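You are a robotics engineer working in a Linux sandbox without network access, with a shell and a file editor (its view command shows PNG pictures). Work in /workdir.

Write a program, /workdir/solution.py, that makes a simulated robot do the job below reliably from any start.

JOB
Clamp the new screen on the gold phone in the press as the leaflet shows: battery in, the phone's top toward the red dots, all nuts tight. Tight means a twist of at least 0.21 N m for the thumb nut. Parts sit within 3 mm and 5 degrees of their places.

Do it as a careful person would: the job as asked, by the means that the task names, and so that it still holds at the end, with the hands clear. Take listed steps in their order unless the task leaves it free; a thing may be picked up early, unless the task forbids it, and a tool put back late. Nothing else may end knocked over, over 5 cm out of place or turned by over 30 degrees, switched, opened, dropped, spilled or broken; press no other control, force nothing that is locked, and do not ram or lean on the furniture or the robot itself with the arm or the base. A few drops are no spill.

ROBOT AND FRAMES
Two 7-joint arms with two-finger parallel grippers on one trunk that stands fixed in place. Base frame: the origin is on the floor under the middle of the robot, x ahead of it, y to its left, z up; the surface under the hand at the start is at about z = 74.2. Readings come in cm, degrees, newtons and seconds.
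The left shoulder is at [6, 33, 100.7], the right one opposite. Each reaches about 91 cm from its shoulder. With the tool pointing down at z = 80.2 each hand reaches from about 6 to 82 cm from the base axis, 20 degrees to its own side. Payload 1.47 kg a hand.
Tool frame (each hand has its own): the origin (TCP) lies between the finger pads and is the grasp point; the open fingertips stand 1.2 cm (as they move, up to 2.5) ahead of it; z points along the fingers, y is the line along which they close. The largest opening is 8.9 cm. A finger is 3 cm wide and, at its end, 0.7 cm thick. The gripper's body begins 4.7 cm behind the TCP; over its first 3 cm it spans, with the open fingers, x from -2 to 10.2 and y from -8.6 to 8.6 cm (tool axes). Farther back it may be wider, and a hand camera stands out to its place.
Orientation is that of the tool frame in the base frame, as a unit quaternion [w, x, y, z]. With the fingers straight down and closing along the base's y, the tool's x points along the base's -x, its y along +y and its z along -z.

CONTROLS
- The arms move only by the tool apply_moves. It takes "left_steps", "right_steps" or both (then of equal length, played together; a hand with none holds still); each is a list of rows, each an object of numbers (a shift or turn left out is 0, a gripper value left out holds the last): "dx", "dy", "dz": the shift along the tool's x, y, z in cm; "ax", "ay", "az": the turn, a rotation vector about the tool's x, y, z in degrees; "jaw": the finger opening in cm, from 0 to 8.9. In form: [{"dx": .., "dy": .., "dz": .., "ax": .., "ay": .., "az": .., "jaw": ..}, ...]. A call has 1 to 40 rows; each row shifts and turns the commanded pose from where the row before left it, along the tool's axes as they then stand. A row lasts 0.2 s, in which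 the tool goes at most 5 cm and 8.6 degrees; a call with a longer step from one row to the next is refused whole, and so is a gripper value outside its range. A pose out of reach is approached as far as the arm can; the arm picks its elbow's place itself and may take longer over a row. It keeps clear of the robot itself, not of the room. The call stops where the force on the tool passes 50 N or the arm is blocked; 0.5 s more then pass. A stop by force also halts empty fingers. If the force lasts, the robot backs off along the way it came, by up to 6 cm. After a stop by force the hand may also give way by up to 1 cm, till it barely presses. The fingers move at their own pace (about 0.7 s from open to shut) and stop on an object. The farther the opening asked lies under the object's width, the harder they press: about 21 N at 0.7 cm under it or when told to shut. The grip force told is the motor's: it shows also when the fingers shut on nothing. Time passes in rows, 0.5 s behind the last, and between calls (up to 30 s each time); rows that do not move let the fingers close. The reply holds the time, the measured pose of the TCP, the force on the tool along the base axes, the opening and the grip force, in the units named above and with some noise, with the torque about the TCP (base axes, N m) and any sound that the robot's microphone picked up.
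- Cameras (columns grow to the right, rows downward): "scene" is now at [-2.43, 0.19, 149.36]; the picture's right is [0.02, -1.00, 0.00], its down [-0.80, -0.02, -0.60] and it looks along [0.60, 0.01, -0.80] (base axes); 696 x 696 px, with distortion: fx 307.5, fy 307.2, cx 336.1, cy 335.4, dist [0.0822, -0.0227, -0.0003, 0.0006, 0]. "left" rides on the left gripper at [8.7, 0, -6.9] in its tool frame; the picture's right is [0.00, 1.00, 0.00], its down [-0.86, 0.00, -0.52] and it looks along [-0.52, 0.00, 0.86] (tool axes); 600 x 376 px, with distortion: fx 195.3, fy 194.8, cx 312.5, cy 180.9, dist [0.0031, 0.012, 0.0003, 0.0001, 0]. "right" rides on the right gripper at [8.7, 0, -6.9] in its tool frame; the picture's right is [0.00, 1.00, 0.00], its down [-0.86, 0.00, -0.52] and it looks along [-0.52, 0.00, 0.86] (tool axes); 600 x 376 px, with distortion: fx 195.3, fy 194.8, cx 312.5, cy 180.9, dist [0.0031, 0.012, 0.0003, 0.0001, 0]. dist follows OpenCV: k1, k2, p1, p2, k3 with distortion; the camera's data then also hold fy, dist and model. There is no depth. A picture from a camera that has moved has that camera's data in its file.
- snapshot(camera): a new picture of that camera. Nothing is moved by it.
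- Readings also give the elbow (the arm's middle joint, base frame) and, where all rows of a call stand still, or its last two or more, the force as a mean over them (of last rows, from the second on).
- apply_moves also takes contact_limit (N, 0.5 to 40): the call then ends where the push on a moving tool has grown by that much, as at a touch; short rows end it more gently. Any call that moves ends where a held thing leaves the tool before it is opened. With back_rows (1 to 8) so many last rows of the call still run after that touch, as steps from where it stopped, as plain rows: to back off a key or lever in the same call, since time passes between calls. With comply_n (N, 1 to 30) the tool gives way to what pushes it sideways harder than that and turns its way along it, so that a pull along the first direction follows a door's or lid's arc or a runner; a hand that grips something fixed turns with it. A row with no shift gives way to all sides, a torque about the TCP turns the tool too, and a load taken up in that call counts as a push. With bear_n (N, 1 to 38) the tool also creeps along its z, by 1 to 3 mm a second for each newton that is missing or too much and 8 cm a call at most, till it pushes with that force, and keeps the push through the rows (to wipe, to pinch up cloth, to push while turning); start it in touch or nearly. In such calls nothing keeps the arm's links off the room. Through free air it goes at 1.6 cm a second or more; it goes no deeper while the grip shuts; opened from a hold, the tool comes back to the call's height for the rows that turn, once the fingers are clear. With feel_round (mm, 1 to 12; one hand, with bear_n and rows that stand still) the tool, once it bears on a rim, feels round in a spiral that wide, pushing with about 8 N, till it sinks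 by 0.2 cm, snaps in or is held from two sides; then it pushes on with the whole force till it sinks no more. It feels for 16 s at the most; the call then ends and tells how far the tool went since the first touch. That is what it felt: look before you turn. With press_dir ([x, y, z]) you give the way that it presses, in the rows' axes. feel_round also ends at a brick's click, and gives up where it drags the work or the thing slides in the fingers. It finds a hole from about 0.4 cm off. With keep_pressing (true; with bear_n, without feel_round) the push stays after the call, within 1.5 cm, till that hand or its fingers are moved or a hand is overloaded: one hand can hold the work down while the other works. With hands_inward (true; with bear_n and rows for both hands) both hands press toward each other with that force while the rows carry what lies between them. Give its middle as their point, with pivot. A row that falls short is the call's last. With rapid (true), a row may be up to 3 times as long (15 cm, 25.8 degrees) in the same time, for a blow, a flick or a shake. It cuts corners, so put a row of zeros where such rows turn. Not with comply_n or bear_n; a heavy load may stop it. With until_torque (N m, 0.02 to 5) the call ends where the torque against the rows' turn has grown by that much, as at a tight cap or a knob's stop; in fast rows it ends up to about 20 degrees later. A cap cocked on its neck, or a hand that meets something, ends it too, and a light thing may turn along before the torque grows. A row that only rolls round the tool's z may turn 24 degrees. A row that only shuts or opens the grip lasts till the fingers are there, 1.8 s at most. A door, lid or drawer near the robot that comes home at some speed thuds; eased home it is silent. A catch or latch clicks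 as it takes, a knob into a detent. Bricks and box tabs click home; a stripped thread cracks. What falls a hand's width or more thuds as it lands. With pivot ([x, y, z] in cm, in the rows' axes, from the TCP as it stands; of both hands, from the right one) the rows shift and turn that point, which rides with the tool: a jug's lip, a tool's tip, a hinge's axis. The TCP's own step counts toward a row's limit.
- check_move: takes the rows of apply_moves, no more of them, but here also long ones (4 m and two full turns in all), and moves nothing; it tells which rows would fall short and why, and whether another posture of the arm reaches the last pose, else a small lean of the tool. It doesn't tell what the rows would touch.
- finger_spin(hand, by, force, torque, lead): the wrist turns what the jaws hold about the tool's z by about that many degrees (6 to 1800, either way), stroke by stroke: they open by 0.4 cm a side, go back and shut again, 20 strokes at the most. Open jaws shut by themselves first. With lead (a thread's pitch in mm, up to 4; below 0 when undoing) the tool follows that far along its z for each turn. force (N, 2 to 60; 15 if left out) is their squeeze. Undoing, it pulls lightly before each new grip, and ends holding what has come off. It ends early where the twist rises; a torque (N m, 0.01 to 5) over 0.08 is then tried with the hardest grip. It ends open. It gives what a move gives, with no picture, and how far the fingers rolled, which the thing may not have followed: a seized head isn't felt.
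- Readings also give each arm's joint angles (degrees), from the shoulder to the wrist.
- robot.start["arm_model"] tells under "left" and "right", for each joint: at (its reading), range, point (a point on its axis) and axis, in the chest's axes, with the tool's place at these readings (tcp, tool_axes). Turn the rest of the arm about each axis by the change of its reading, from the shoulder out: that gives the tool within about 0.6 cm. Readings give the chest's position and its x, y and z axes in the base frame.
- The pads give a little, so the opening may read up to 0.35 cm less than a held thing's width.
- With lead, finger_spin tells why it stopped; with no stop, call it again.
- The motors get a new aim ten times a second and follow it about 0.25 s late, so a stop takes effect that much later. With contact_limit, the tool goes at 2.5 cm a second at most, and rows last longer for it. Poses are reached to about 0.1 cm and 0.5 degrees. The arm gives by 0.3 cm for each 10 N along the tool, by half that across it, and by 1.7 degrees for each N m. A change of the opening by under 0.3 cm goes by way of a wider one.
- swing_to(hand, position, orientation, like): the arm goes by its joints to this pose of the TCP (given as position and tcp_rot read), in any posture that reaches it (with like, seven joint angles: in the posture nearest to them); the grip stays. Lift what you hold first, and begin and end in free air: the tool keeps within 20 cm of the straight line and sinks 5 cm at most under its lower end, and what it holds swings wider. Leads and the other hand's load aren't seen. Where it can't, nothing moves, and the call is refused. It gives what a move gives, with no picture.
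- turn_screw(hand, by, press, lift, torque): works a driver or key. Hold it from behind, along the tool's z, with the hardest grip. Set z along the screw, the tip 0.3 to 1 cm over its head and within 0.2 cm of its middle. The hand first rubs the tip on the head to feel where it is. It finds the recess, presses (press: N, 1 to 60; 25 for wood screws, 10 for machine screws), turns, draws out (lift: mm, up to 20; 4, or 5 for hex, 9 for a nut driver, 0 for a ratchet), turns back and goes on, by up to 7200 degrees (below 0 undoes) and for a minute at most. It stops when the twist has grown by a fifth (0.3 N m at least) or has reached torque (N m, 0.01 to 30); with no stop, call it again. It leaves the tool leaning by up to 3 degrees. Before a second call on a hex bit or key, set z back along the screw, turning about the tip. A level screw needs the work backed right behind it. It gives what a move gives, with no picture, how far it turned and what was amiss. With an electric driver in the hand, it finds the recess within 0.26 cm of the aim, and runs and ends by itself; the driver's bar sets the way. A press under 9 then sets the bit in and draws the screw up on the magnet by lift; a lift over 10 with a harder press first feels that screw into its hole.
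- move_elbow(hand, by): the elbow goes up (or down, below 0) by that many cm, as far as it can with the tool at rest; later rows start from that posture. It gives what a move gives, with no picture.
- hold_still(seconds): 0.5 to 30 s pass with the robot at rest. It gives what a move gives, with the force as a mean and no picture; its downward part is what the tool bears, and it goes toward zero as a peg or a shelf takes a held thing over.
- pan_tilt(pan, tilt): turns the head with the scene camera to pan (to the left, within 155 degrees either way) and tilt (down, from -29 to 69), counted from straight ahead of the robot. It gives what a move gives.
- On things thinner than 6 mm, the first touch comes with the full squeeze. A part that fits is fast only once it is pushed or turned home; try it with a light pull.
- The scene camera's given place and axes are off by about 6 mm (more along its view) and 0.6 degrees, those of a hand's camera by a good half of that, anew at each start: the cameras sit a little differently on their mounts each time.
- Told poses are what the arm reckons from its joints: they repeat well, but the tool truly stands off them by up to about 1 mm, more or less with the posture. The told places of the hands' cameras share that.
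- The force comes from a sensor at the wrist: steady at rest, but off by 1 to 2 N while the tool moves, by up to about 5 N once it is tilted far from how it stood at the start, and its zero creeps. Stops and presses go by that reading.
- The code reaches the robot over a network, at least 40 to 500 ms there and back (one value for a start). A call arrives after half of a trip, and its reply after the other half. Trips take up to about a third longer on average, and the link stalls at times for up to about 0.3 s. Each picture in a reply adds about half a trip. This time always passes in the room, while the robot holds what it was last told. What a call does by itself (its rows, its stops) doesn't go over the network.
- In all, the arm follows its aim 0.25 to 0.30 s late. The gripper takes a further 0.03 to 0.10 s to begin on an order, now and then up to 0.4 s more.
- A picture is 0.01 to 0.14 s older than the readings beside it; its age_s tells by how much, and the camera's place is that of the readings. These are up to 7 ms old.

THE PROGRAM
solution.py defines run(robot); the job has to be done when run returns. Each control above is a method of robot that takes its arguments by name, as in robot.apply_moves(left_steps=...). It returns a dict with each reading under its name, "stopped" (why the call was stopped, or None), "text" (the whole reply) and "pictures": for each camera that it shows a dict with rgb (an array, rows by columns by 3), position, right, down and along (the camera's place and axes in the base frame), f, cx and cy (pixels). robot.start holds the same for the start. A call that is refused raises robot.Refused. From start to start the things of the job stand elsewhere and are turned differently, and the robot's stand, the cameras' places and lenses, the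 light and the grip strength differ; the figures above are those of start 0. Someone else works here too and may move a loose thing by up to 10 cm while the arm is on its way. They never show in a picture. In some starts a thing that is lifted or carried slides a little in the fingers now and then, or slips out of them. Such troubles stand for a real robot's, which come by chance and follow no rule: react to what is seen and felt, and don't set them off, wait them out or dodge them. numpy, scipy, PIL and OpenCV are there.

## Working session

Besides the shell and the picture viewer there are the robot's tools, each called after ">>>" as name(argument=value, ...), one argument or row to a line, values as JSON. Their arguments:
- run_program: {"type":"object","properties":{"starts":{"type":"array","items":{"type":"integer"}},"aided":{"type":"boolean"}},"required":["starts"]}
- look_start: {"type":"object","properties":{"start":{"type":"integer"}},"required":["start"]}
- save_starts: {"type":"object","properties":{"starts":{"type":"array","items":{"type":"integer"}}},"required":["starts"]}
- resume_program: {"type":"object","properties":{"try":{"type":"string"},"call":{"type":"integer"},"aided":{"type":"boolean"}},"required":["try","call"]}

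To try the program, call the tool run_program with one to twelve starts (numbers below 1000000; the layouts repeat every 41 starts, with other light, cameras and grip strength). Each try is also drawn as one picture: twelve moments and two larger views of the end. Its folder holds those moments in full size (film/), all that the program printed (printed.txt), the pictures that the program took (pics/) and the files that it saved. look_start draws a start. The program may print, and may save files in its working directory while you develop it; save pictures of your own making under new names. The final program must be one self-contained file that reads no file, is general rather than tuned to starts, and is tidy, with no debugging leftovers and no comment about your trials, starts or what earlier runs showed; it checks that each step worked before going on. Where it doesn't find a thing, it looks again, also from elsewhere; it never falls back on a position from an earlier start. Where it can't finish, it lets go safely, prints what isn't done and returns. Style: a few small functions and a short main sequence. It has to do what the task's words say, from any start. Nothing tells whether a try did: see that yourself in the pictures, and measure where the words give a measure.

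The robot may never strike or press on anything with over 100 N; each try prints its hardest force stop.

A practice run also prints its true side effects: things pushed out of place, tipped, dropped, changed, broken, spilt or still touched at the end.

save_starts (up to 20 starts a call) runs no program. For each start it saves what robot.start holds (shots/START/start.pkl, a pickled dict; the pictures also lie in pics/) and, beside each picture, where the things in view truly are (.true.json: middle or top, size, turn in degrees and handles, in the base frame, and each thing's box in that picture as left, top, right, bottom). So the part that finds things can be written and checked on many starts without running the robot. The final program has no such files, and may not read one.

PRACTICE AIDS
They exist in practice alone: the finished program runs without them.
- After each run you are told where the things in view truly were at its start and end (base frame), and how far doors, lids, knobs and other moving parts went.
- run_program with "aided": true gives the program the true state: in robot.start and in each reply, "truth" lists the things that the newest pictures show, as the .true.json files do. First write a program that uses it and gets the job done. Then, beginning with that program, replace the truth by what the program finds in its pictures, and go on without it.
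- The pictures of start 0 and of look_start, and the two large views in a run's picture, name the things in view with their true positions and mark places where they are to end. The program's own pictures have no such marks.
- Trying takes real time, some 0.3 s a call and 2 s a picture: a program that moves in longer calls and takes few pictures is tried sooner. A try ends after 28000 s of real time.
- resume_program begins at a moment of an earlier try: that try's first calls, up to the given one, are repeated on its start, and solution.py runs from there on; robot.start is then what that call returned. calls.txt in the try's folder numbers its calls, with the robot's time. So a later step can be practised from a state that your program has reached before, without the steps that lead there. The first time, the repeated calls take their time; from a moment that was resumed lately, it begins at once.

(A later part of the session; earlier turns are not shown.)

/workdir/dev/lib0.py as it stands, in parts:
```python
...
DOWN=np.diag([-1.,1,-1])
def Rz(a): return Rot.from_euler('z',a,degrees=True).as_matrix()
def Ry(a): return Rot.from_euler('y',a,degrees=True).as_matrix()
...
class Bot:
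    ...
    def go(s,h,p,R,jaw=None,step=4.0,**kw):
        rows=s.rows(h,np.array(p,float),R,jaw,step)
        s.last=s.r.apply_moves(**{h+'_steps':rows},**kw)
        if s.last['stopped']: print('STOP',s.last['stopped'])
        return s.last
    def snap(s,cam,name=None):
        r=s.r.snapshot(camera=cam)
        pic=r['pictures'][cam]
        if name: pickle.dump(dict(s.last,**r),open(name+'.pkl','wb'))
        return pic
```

>>> run_program(
  starts=[0],
  aided=true,
)

```text
start 0: the program ran to its end; ended at 22 s after 22 calls; force stops 0; side effects: none; picture: runs/004_start0/film.png
truly, at the start (base frame, cm): end stop middle [44.5, -17.6, 75.3], turned 128.0 degrees; end stop middle [61.4, -27.8, 75.3], turned 56.0 degrees; silicone pad middle [52.6, 19.8, 75.7], turned -88.0 degrees; silicone pad middle [68.6, 20.5, 75.7], turned -88.0 degrees; open phone middle [52.3, 28.8, 75.8], turned -88.0 degrees; flat battery pack middle [51.9, 37.8, 75.7], turned -88.0 degrees; new screen middle [68.2, 29.5, 75.6], turned -88.0 degrees; press plate middle [67.9, 38.4, 76.0], turned -88.0 degrees; clamp bar middle [51.1, -9.4, 74.8], turned -177.0 degrees; clamp bar middle [62.8, -14.1, 74.8], turned -83.0 degrees; rubber buffer middle [42.5, -26.8, 74.5], turned -136.0 degrees; rubber buffer middle [39.5, 3.3, 74.5], turned -31.0 degrees; rubber buffer middle [49.2, -3.0, 74.7], turned 153.0 degrees; rubber buffer middle [54.6, -23.3, 74.7], turned 118.0 degrees; thumb nut middle [81.6, -24.0, 74.7], turned 103.0 degrees; thumb nut middle [74.4, 4.6, 74.9], turned 148.0 degrees
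truly, at the end (base frame, cm): end stop middle [44.5, -17.6, 75.3], turned 128.0 degrees; end stop middle [61.4, -27.8, 75.3], turned 56.0 degrees; silicone pad middle [52.6, 19.8, 75.7], turned -88.0 degrees; silicone pad middle [68.6, 20.5, 75.7], turned -88.0 degrees; open phone middle [52.3, 28.8, 75.8], turned -88.0 degrees; flat battery pack middle [51.9, 37.8, 75.7], turned -88.0 degrees; new screen middle [68.2, 29.5, 75.6], turned -88.0 degrees; press plate middle [67.9, 38.4, 76.0], turned -88.0 degrees; clamp bar middle [51.1, -9.4, 74.8], turned -177.0 degrees; clamp bar middle [62.8, -14.1, 74.8], turned -83.0 degrees; rubber buffer middle [42.5, -26.8, 74.5], turned -136.0 degrees; rubber buffer middle [39.5, 3.3, 74.5], turned -31.0 degrees; rubber buffer middle [49.2, -3.0, 74.7], turned 153.0 degrees; rubber buffer middle [54.6, -23.3, 74.7], turned 118.0 degrees; thumb nut middle [81.6, -24.0, 74.7], turned 103.0 degrees; thumb nut middle [74.4, 4.6, 74.9], turned 148.0 degrees
[76.02, 15.87, 103.05]
[76.03, 16.09, 94.98]
[75.99, 16.01, 87.06]
[76.03, 6.03, 102.93]
[76.03, 5.94, 95.12]
[76.01, 6.01, 87.02]
[76.1, -3.94, 102.82]
[76.06, -4.01, 95.1]
[75.94, -3.96, 87.04]
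t: 21.2
left_position: [75.94, -3.96, 87.04]
left_tcp_rot: [0.342, 0.003, 0.94, 0.003]
left_force: [-0.1, 0.0, -0.4]
left_wrist_torque: [0.01, -0.05, 0.0]
left_grip_width: 8.88
left_grasp_force: 0.1
left_joint angles: [46.9, 54.2, -24.7, 71.5, -8.8, 24.1, -135.5]
left_elbow: [25.79, 15.09, 113.99]
right_position: [43.66, -15.23, 106.45]
right_tcp_rot: [0.0, -0.001, 1.0, 0.001]
right_force: [0.2, 0.2, 0.1]
right_wrist_torque: [-0.03, 0.03, 0.0]
right_grip_width: 8.88
right_grasp_force: 0.1
right_joint angles: [83.0, -20.2, -48.8, 113.4, -15.2, 80.4, -141.5]
right_elbow: [9.11, -40.31, 129.41]
left joints allow a turn about the tool's z of: [60.0, -340.0]
chest position: [0.02, 0.01, 100.7]
chest axes: [[1.0, 0.0, 0.0], [0.0, 1.0, 0.0], [0.0, 0.0, 1.0]]
head pan, tilt: [1.4, 52.9]
```

```bash
cd /workdir; ls runs/004_start0/pics; python3 -c "
from PIL import Image
import glob
fs=sorted(glob.glob('runs/004_start0/pics/0*_left.png'))[1:]
W=Image.new('RGB',(1800,376*4))
for i,f in enumerate(fs):
    W.paste(Image.open(f).rotate(180),((i%3)*600,(i//3)*376))
W.save('ov.png')
"
```

```text
000_left.json
000_left.png
000_right.json
000_right.png
000_scene.json
000_scene.png
002_left.json
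002_left.png
004_left.json
004_left.png
007_left.json
007_left.png
009_left.json
009_left.png
011_left.json
011_left.png
014_left.json
014_left.png
016_left.json
016_left.png
018_left.json
018_left.png
021_left.json
021_left.png
023_left.json
023_left.png
025_left.json
025_left.png
```

View /workdir/ov.png

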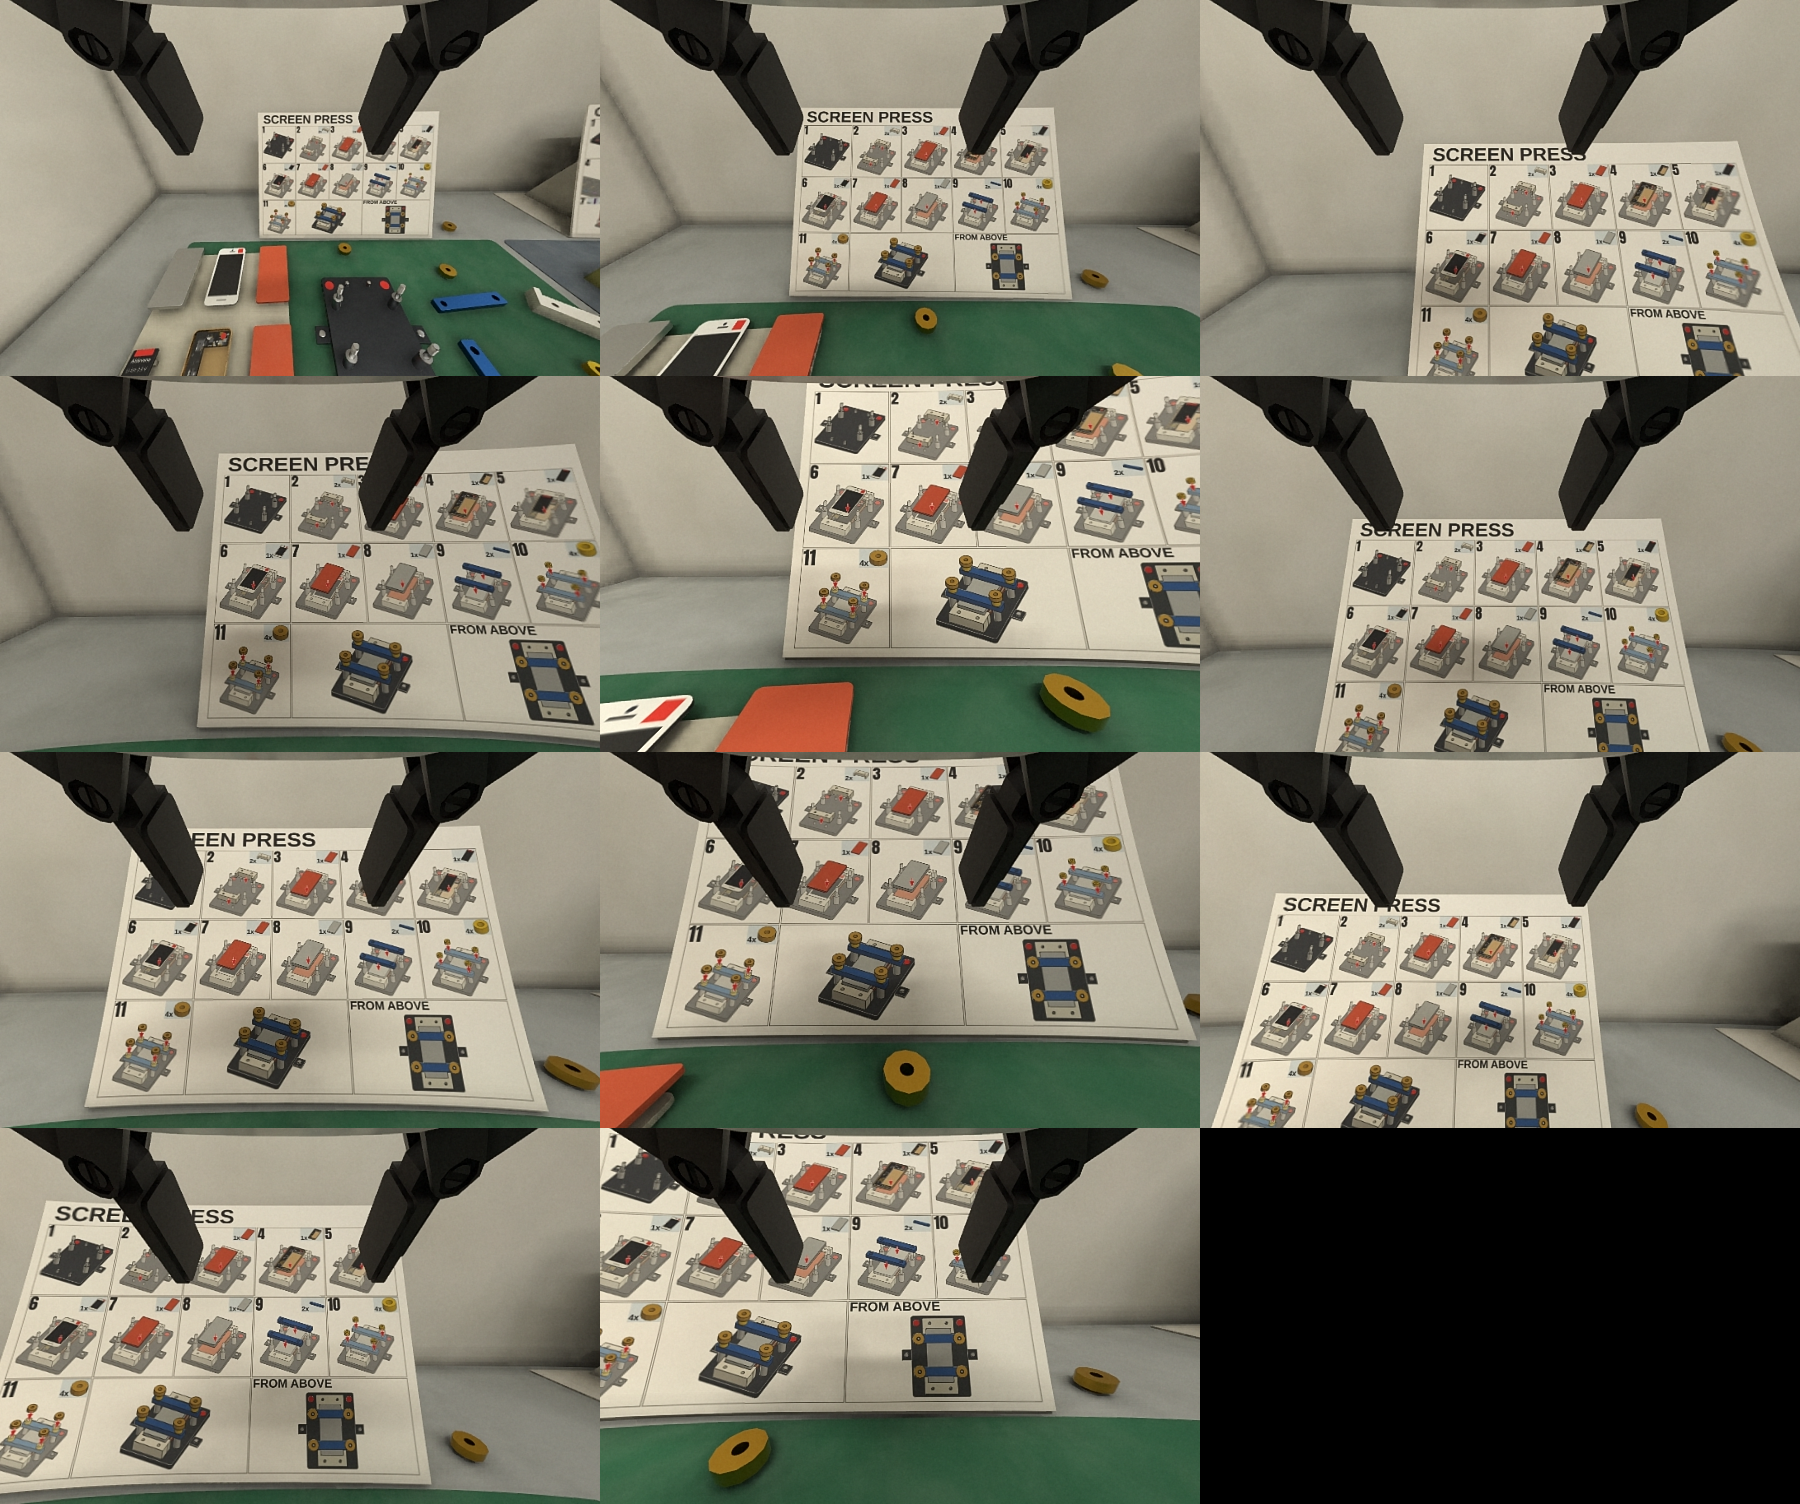

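```bash
cd /workdir; python3 -c "
from PIL import Image
a=Image.open('runs/004_start0/pics/011_left.png').rotate(180).crop((200,0,600,290)).resize((1600,1160),Image.BICUBIC)
a.save('ov.png')
a=Image.open('runs/004_start0/pics/025_left.png').rotate(180).crop((50,0,450,290)).resize((1600,1160),Image.BICUBIC)
a.save('ov2.png')
"; cat runs/004_start0/pics/011_left.json
```

```text
{"position": [64.95, 16.05, 86.83], "right": [0.0006, 1.0, 0.0001], "down": [0.3251, -0.0003, 0.9457], "along": [0.9457, -0.0005, -0.3251], "f": 195.3, "cx": 312.5, "cy": 180.9, "fy": 194.8, "dist": [0.0031, 0.012, 0.0003, 0.0001, 0], "model": "radial", "age_s": 0.044}
```

View /workdir/ov.png

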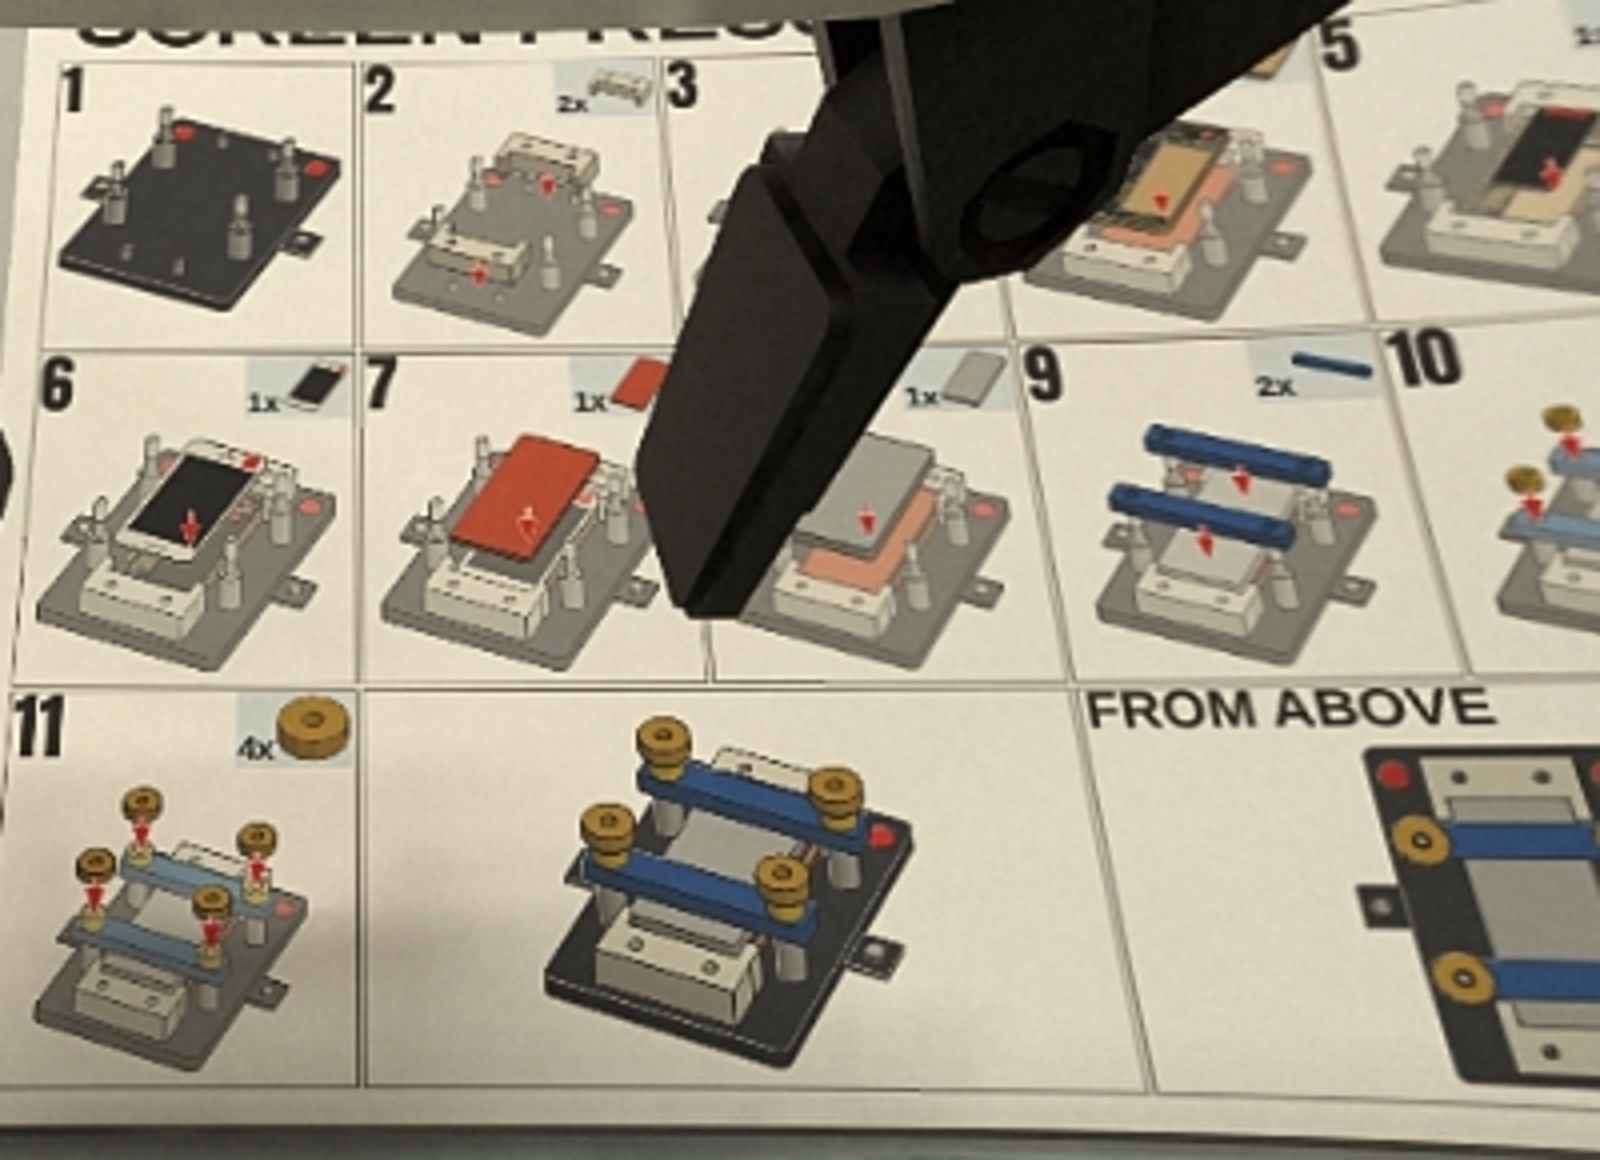

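View /workdir/ov2.png

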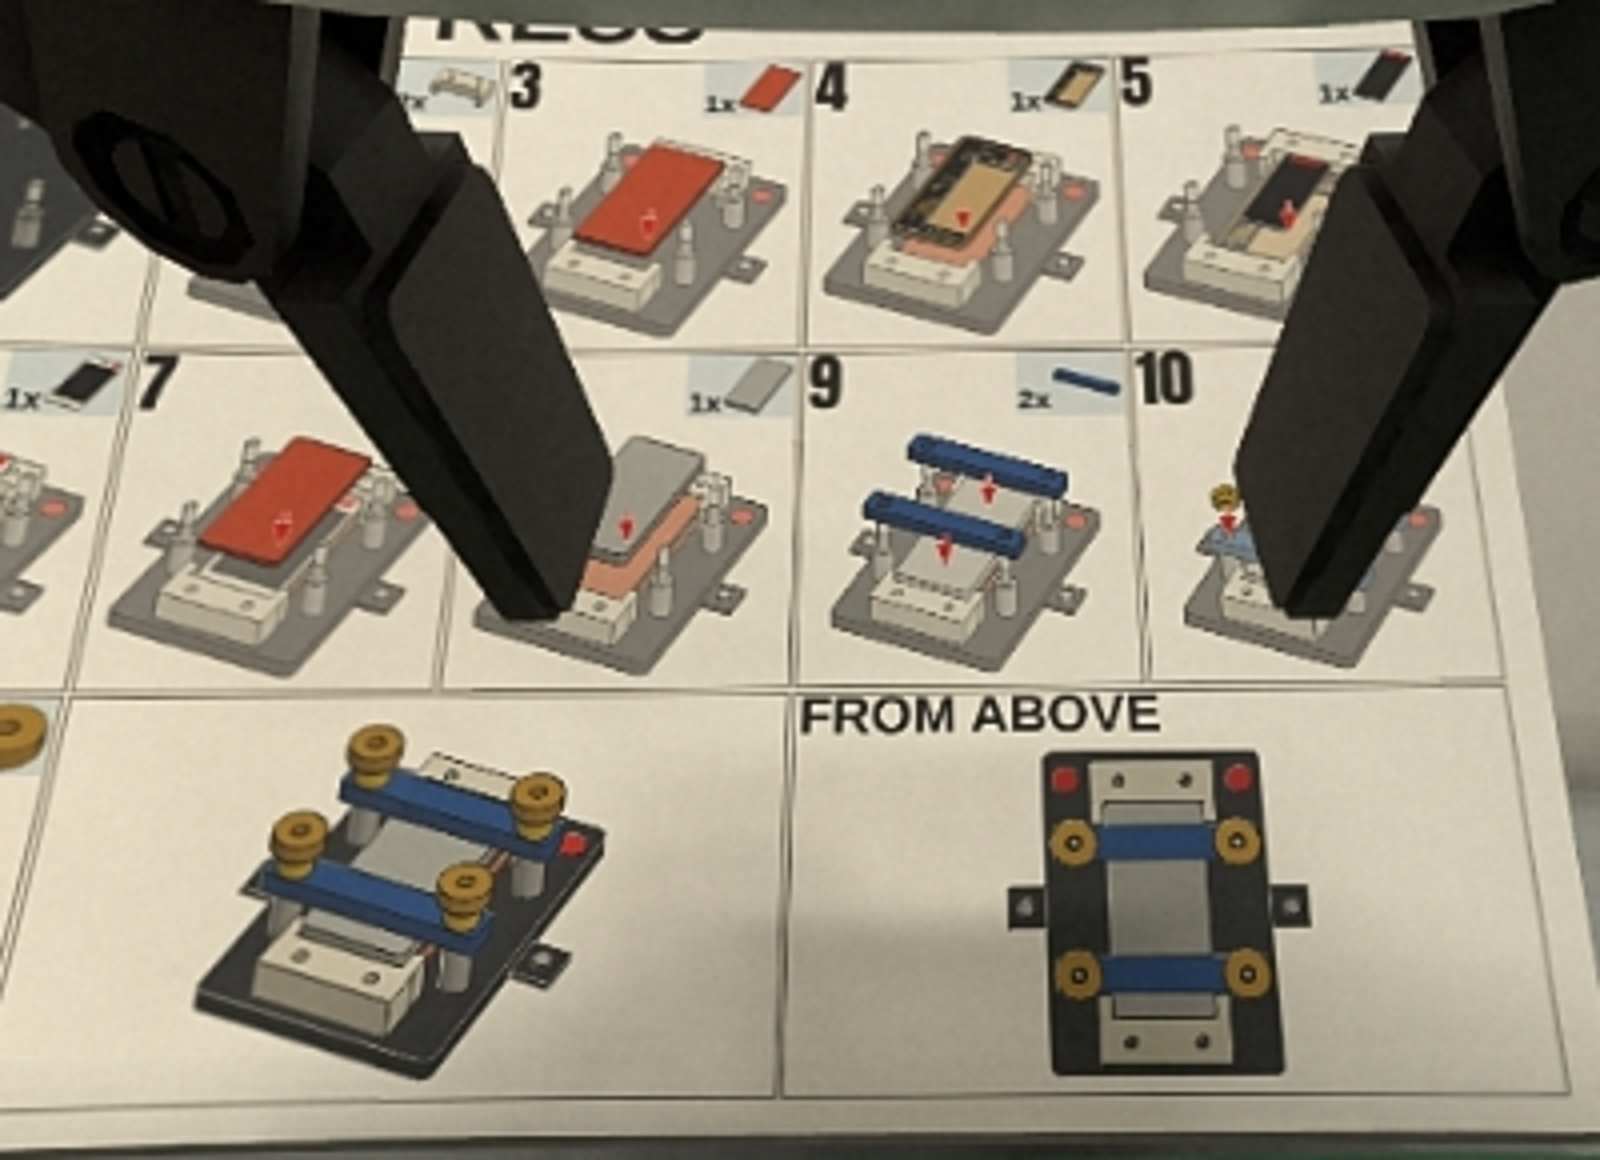

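```bash
cd /workdir; cat dev/lib0.py > solution.py; cat >> solution.py <<'EOF'

CAM=np.array([8.7,0,-6.9]); AL=np.array([-.5177,0,.8556])
def view(b,h,tgt,dist,yaw,tilt,name,off=0):
    R=Rz(yaw)@Ry(tilt)@DOWN
    cam=np.array(tgt,float)-R@AL*dist
    p=cam-R@CAM
    b.go(h,p,R,step=4.5); b.last=b.r.hold_still(seconds=0.5)
    b.snap(h,name); print(name,np.round(p,1),b.last[h+'_position'],b.last[h+'_joint angles'],b.last.get(h+" joints allow a turn about the tool's z of"))
def run(robot):
    b=Bot(robot)
    P=[58.5,3.8,76]
    view(b,'left',P,24,0,31,'p0')
    view(b,'left',P,19,0,31,'p1')
    view(b,'left',P,20,0,0,'p2')
    view(b,'left',P,22,0,-25,'p3')
    view(b,'left',P,22,-45,0,'p4')
    view(b,'left',P,22,-90,0,'p5')
    view(b,'left',P,22,-90,-25,'p6')
    view(b,'left',P,19,-90,31,'p7')
    view(b,'left',P,22,0,0,'p8')
    view(b,'left',P,22,45,0,'p9')
    view(b,'left',P,22,90,0,'p10')
    view(b,'left',P,22,0,0,'p11')
    view(b,'left',[60,29,75.5],24,0,31,'t0')
    view(b,'left',[52,29,75.5],16,0,31,'t1')
    view(b,'left',[68,29,75.5],16,0,31,'t2')
    view(b,'left',[52,29,75.5],18,0,-25,'t3')
    view(b,'left',[52,29,75.5],18,0,0,'t4')
    view(b,'left',[60,20,75.5],18,90,-25,'t5')
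    view(b,'left',[60,29,75.5],30,0,0,'t6')
    view(b,'right',[44.5,-17.6,75.5],15,0,31,'e0')
    view(b,'right',[44.5,-17.6,75.5],16,0,0,'e1')
    view(b,'right',[44.5,-17.6,75.5],16,45,0,'e2')
    view(b,'right',[61.4,-27.8,75.5],22,0,0,'e3')
    view(b,'right',[55,-10,75.5],15,0,31,'e4')
    view(b,'right',[40,5,75.5],14,0,31,'e5')
    view(b,'right',[40,5,75.5],15,0,0,'e6')
EOF
```

```text
(no output)
```

>>> run_program(
  starts=[0],
  aided=true,
)

```text
start 0: the program ran to its end; ended at 93 s after 78 calls; force stops 2, the hardest at 75 N; side effects: none; picture: runs/005_start0/film.png
truly, at the start (base frame, cm): end stop middle [44.5, -17.6, 75.3], turned 128.0 degrees; end stop middle [61.4, -27.8, 75.3], turned 56.0 degrees; silicone pad middle [52.6, 19.8, 75.7], turned -88.0 degrees; silicone pad middle [68.6, 20.5, 75.7], turned -88.0 degrees; open phone middle [52.3, 28.8, 75.8], turned -88.0 degrees; flat battery pack middle [51.9, 37.8, 75.7], turned -88.0 degrees; new screen middle [68.2, 29.5, 75.6], turned -88.0 degrees; press plate middle [67.9, 38.4, 76.0], turned -88.0 degrees; clamp bar middle [51.1, -9.4, 74.8], turned -177.0 degrees; clamp bar middle [62.8, -14.1, 74.8], turned -83.0 degrees; rubber buffer middle [42.5, -26.8, 74.5], turned -136.0 degrees; rubber buffer middle [39.5, 3.3, 74.5], turned -31.0 degrees; rubber buffer middle [49.2, -3.0, 74.7], turned 153.0 degrees; rubber buffer middle [54.6, -23.3, 74.7], turned 118.0 degrees; thumb nut middle [81.6, -24.0, 74.7], turned 103.0 degrees; thumb nut middle [74.4, 4.6, 74.9], turned 148.0 degrees
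truly, at the end (base frame, cm): end stop middle [44.5, -17.6, 75.3], turned 128.0 degrees; end stop middle [61.4, -27.8, 75.3], turned 56.0 degrees; silicone pad middle [52.6, 19.8, 75.7], turned -88.0 degrees; silicone pad middle [68.6, 20.5, 75.7], turned -88.0 degrees; open phone middle [52.3, 28.8, 75.8], turned -88.0 degrees; flat battery pack middle [51.9, 37.8, 75.7], turned -88.0 degrees; new screen middle [68.2, 29.5, 75.6], turned -88.0 degrees; press plate middle [67.9, 38.4, 76.0], turned -88.0 degrees; clamp bar middle [51.1, -9.4, 74.8], turned -177.0 degrees; clamp bar middle [62.8, -14.1, 74.8], turned -83.0 degrees; rubber buffer middle [42.5, -26.8, 74.5], turned -136.0 degrees; rubber buffer middle [39.5, 3.3, 74.5], turned -31.0 degrees; rubber buffer middle [49.2, -3.0, 74.7], turned 153.0 degrees; rubber buffer middle [54.6, -23.3, 74.7], turned 118.0 degrees; thumb nut middle [81.6, -24.0, 74.7], turned 103.0 degrees; thumb nut middle [74.4, 4.6, 74.9], turned 148.0 degrees
] [-24.6, 89.4, 106.7, 91.9, -88.7, 106.3, -175.3] None
p8 [55.8  3.8 87.9] [55.79, 3.83, 87.97] [-22.4, 88.4, 106.0, 92.3, -87.7, 105.7, -109.4] None
p9 [56.6  1.9 87.9] [56.61, 1.9, 87.91] [-18.1, 87.5, 105.1, 87.3, -88.1, 105.3, -65.4] None
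p10 [58.5  1.1 87.9] [58.5, 1.08, 87.85] [-14.6, 86.6, 104.3, 80.9, -88.5, 104.7, -22.8] None
p11 [55.8  3.8 87.9] [55.83, 3.81, 87.97] [-22.2, 88.6, 106.2, 92.3, -88.0, 105.9, -109.7] None
t0 [63.8 29.  89.1] [63.43, 28.06, 89.14] [-7.4, 79.0, 96.5, 21.6, -82.4, 131.2, -160.9] None
t1 [55.9 29.  81.1] [55.84, 29.02, 81.15] [-39.7, 92.0, 99.4, 76.0, -73.2, 123.1, -136.5] None
t2 [71.9 29.  81.1] [64.15, 29.07, 81.16] [-8.3, 85.2, 89.9, 22.2, -79.3, 124.4, -163.1] None
STOP stopped in row 5 (left hand): the arm was blocked (upper arm on something outside); the commanded pose is now the measured one
t3 [47.8 29.  82.9] [57.53, 27.31, 81.66] [-52.3, 91.9, 100.2, 101.1, -84.1, 105.9, -130.1] None
STOP stopped in row 2 (left hand): the arm was blocked (upper arm on something outside); the commanded pose is now the measured one
t4 [51.4 29.  84. ] [56.73, 25.93, 81.78] [-52.4, 91.5, 99.9, 103.6, -83.9, 104.9, -127.8] None
t5 [60.  15.8 82.9] [60.03, 15.87, 82.94] [-22.0, 79.6, 90.5, 86.0, -91.2, 113.7, -28.3] None
STOP stopped in row 11 (left hand): the arm was blocked (upper arm on something outside); the commanded pose is now the measured one
t6 [53.2 29.  94.3] [55.09, 23.85, 91.06] [-52.9, 83.0, 108.3, 112.3, -83.8, 107.7, -95.0] None
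e0 [ 48.4 -17.6  80.1] [48.3, -17.59, 80.09] [32.4, 34.2, -19.8, 99.7, 18.1, 79.6, -175.5] None
e1 [ 44.9 -17.6  82.3] [45.03, -17.6, 82.32] [44.7, 4.7, -22.9, 138.3, 2.5, 37.5, -160.6] None
e2 [ 44.8 -17.3  82.3] [44.75, -17.3, 82.25] [-60.6, 39.2, 84.9, 135.0, -51.1, 53.9, -165.8] None
e3 [ 58.7 -27.8  87.4] [58.78, -27.75, 87.47] [-52.7, 38.8, 69.6, 108.2, -41.4, 63.4, -147.0] None
e4 [ 58.9 -10.   80.1] [58.89, -9.94, 80.16] [-2.0, 70.9, 52.1, 49.0, -31.6, 102.4, -144.3] None
STOP stopped in row 4 (right hand): the force on the tool passed its limit at 59 N (the readings are from after the stop); the commanded pose is now the measured one
e5 [43.9  5.  79.1] [54.74, -4.84, 79.9] [-7.2, 65.2, 56.2, 68.7, -30.3, 89.7, -130.2] None
STOP stopped in row 3 (right hand): the force on the tool passed its limit at 75 N (the readings are from after the stop); the commanded pose is now the measured one
e6 [40.9  5.  81.4] [54.67, -5.05, 80.04] [-11.6, 57.1, 55.7, 83.1, -33.2, 77.1, -123.0] None
```

View /workdir/runs/005_start0/film.png

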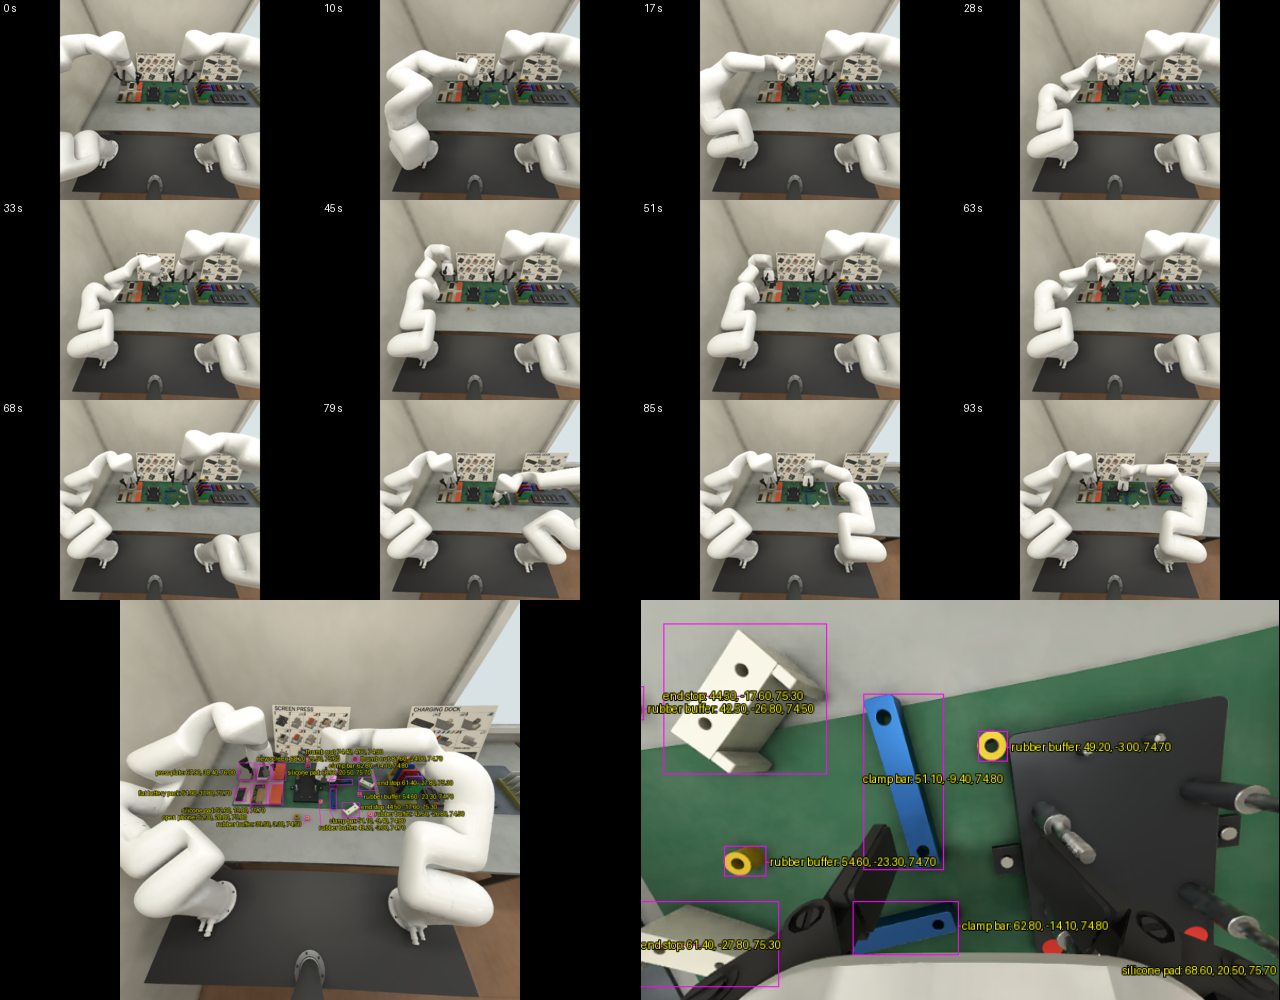

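```bash
cd /workdir; cat runs/005_start0/printed.txt | head -14; cat > dev/sheet.py <<'EOF'
import sys,pickle
from PIL import Image,ImageDraw
d=sys.argv[1]; names=sys.argv[2:]
W=Image.new('RGB',(1800,376*((len(names)+2)//3)))
for i,n in enumerate(names):
    r=pickle.load(open(f'{d}/{n}.pkl','rb')); p=list(r['pictures'].values())[0]
    im=Image.fromarray(p['rgb']).rotate(180); ImageDraw.Draw(im).text((5,360),n,fill=(255,0,255))
    W.paste(im,((i%3)*600,(i//3)*376))
W.save('ov.png')
EOF
python3 dev/sheet.py runs/005_start0 p0 p1 p2 p3 p4 p5 p6 p7 p8 p9 p10 p11
```

```text
p0 [62.3  3.8 89.6] [59.26, 5.89, 91.97] [24.3, 65.0, -9.3, 23.4, 18.5, 116.4, -157.1] None
p1 [62.3  3.8 84.6] [59.27, 5.87, 91.68] [23.4, 63.9, -4.5, 25.7, 14.4, 114.9, -156.4] None
p2 [56.8  3.8 86.2] [56.93, 3.79, 86.27] [34.3, 28.4, -5.4, 96.3, 3.0, 55.4, -152.1] None
p3 [51.   3.8 85.7] [51.02, 3.77, 85.64] [51.5, 12.3, -16.8, 129.2, -30.9, 21.3, -117.3] None
p4 [56.6  5.7 87.9] [56.53, 5.73, 87.87] [-15.5, 37.5, 55.0, 97.3, -33.9, 63.4, -175.2] None
p5 [58.5  6.5 87.9] [57.33, 6.01, 87.92] [-25.4, 84.9, 102.7, 91.6, -84.4, 102.3, -175.2] None
p6 [58.5 11.3 85.7] [57.34, 6.1, 87.86] [-24.6, 89.4, 106.7, 91.8, -88.7, 106.3, -175.3] None
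p7 [58.5 -0.  84.6] [57.34, 6.1, 87.85] [-24.6, 89.4, 106.7, 91.9, -88.7, 106.3, -175.3] None
p8 [55.8  3.8 87.9] [55.79, 3.83, 87.97] [-22.4, 88.4, 106.0, 92.3, -87.7, 105.7, -109.4] None
p9 [56.6  1.9 87.9] [56.61, 1.9, 87.91] [-18.1, 87.5, 105.1, 87.3, -88.1, 105.3, -65.4] None
p10 [58.5  1.1 87.9] [58.5, 1.08, 87.85] [-14.6, 86.6, 104.3, 80.9, -88.5, 104.7, -22.8] None
p11 [55.8  3.8 87.9] [55.83, 3.81, 87.97] [-22.2, 88.6, 106.2, 92.3, -88.0, 105.9, -109.7] None
t0 [63.8 29.  89.1] [63.43, 28.06, 89.14] [-7.4, 79.0, 96.5, 21.6, -82.4, 131.2, -160.9] None
t1 [55.9 29.  81.1] [55.84, 29.02, 81.15] [-39.7, 92.0, 99.4, 76.0, -73.2, 123.1, -136.5] None
```

View /workdir/ov.png

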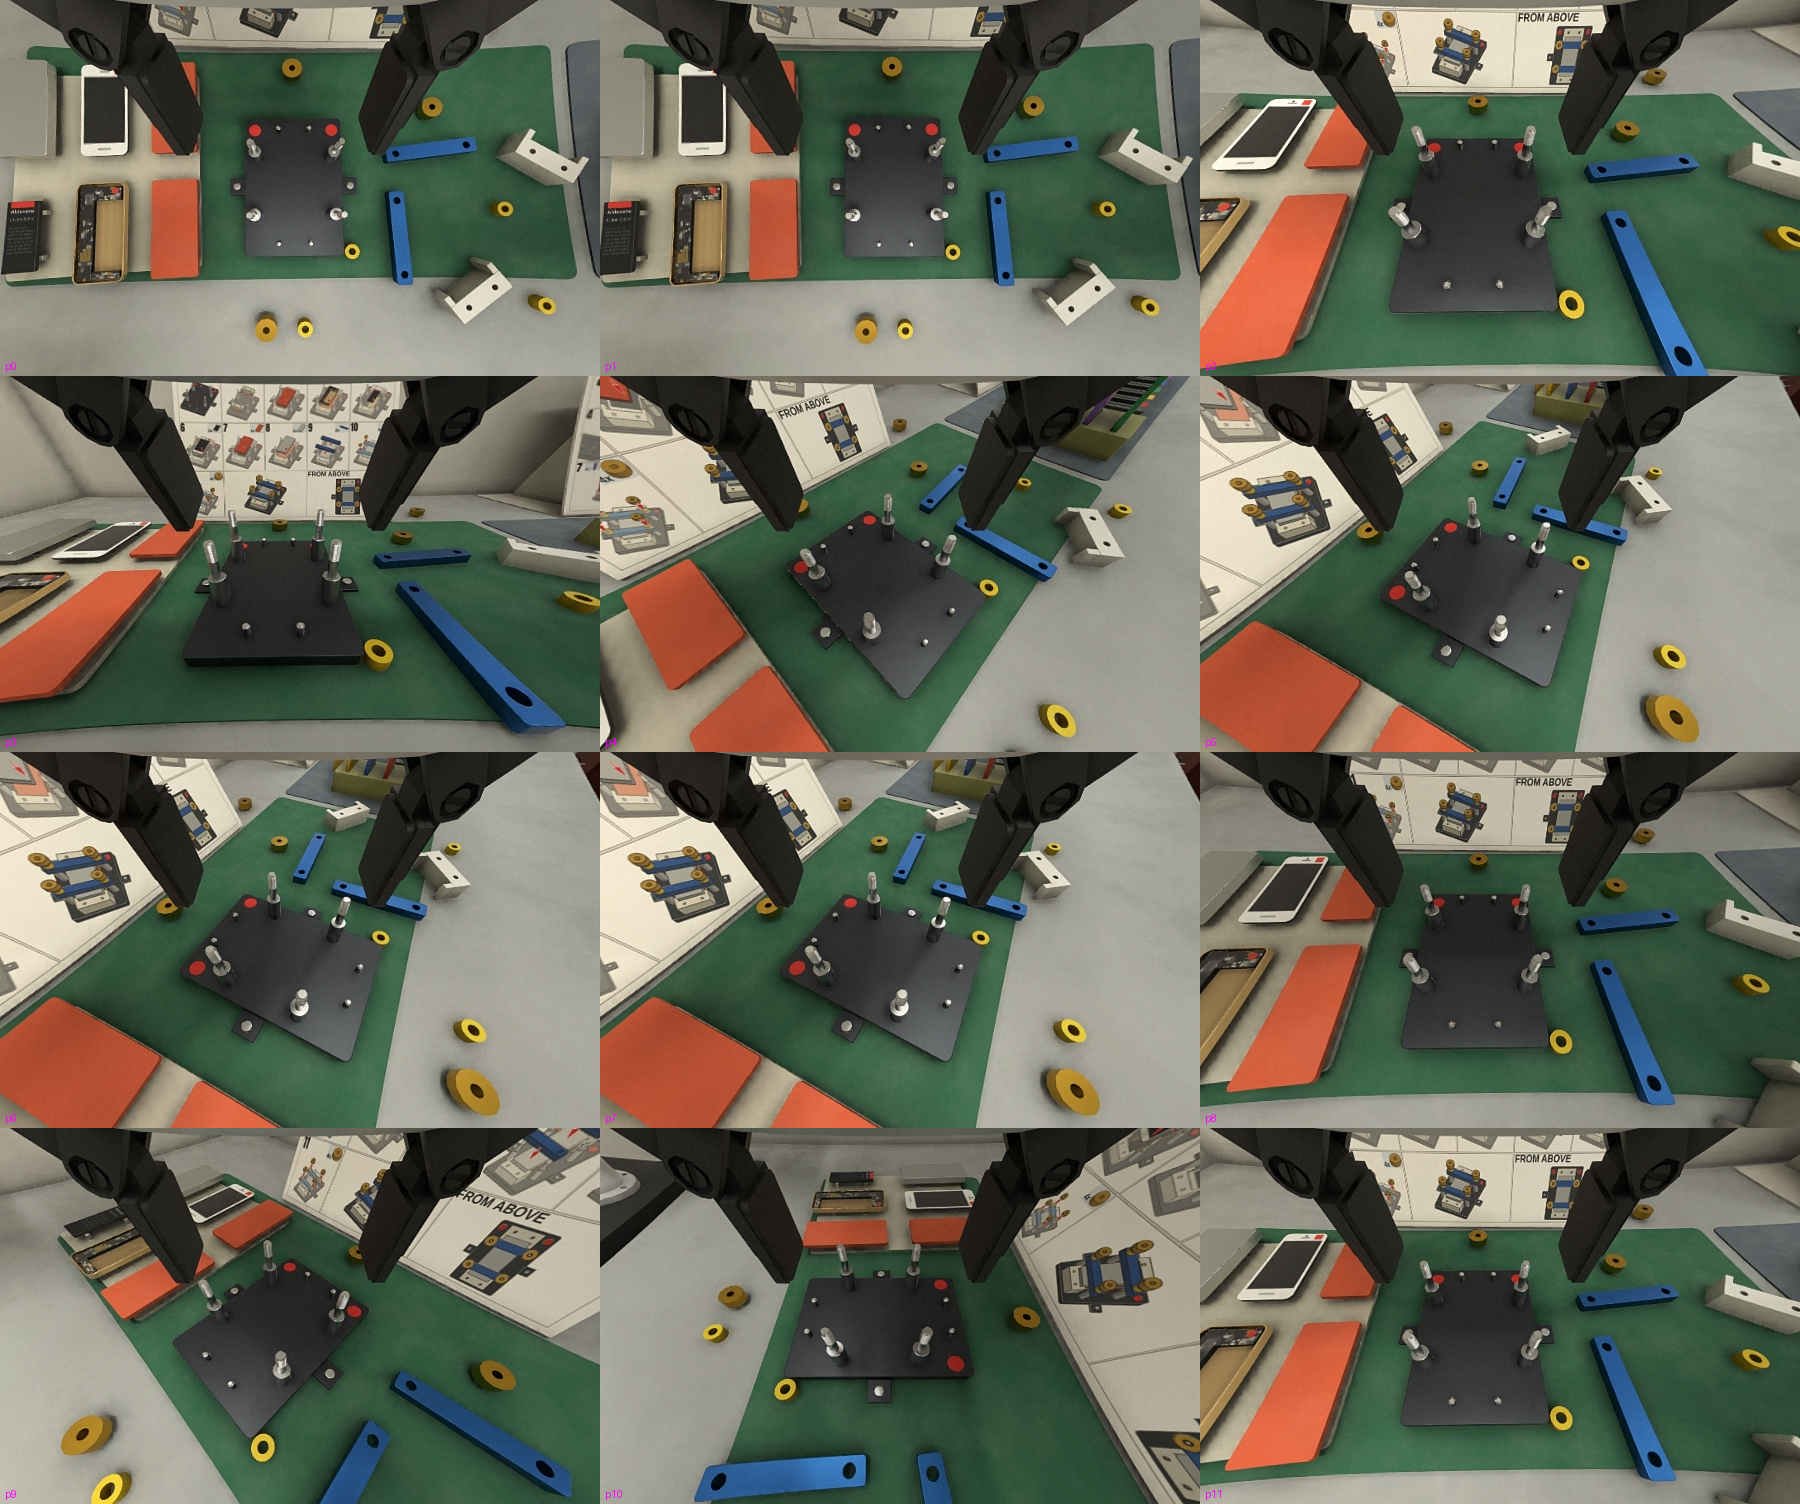

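```bash
cd /workdir; python3 dev/sheet.py runs/005_start0 t0 t1 t2 t3 t5 t6 e0 e1 e2 e3 e4 e5
```

```text
(no output)
```

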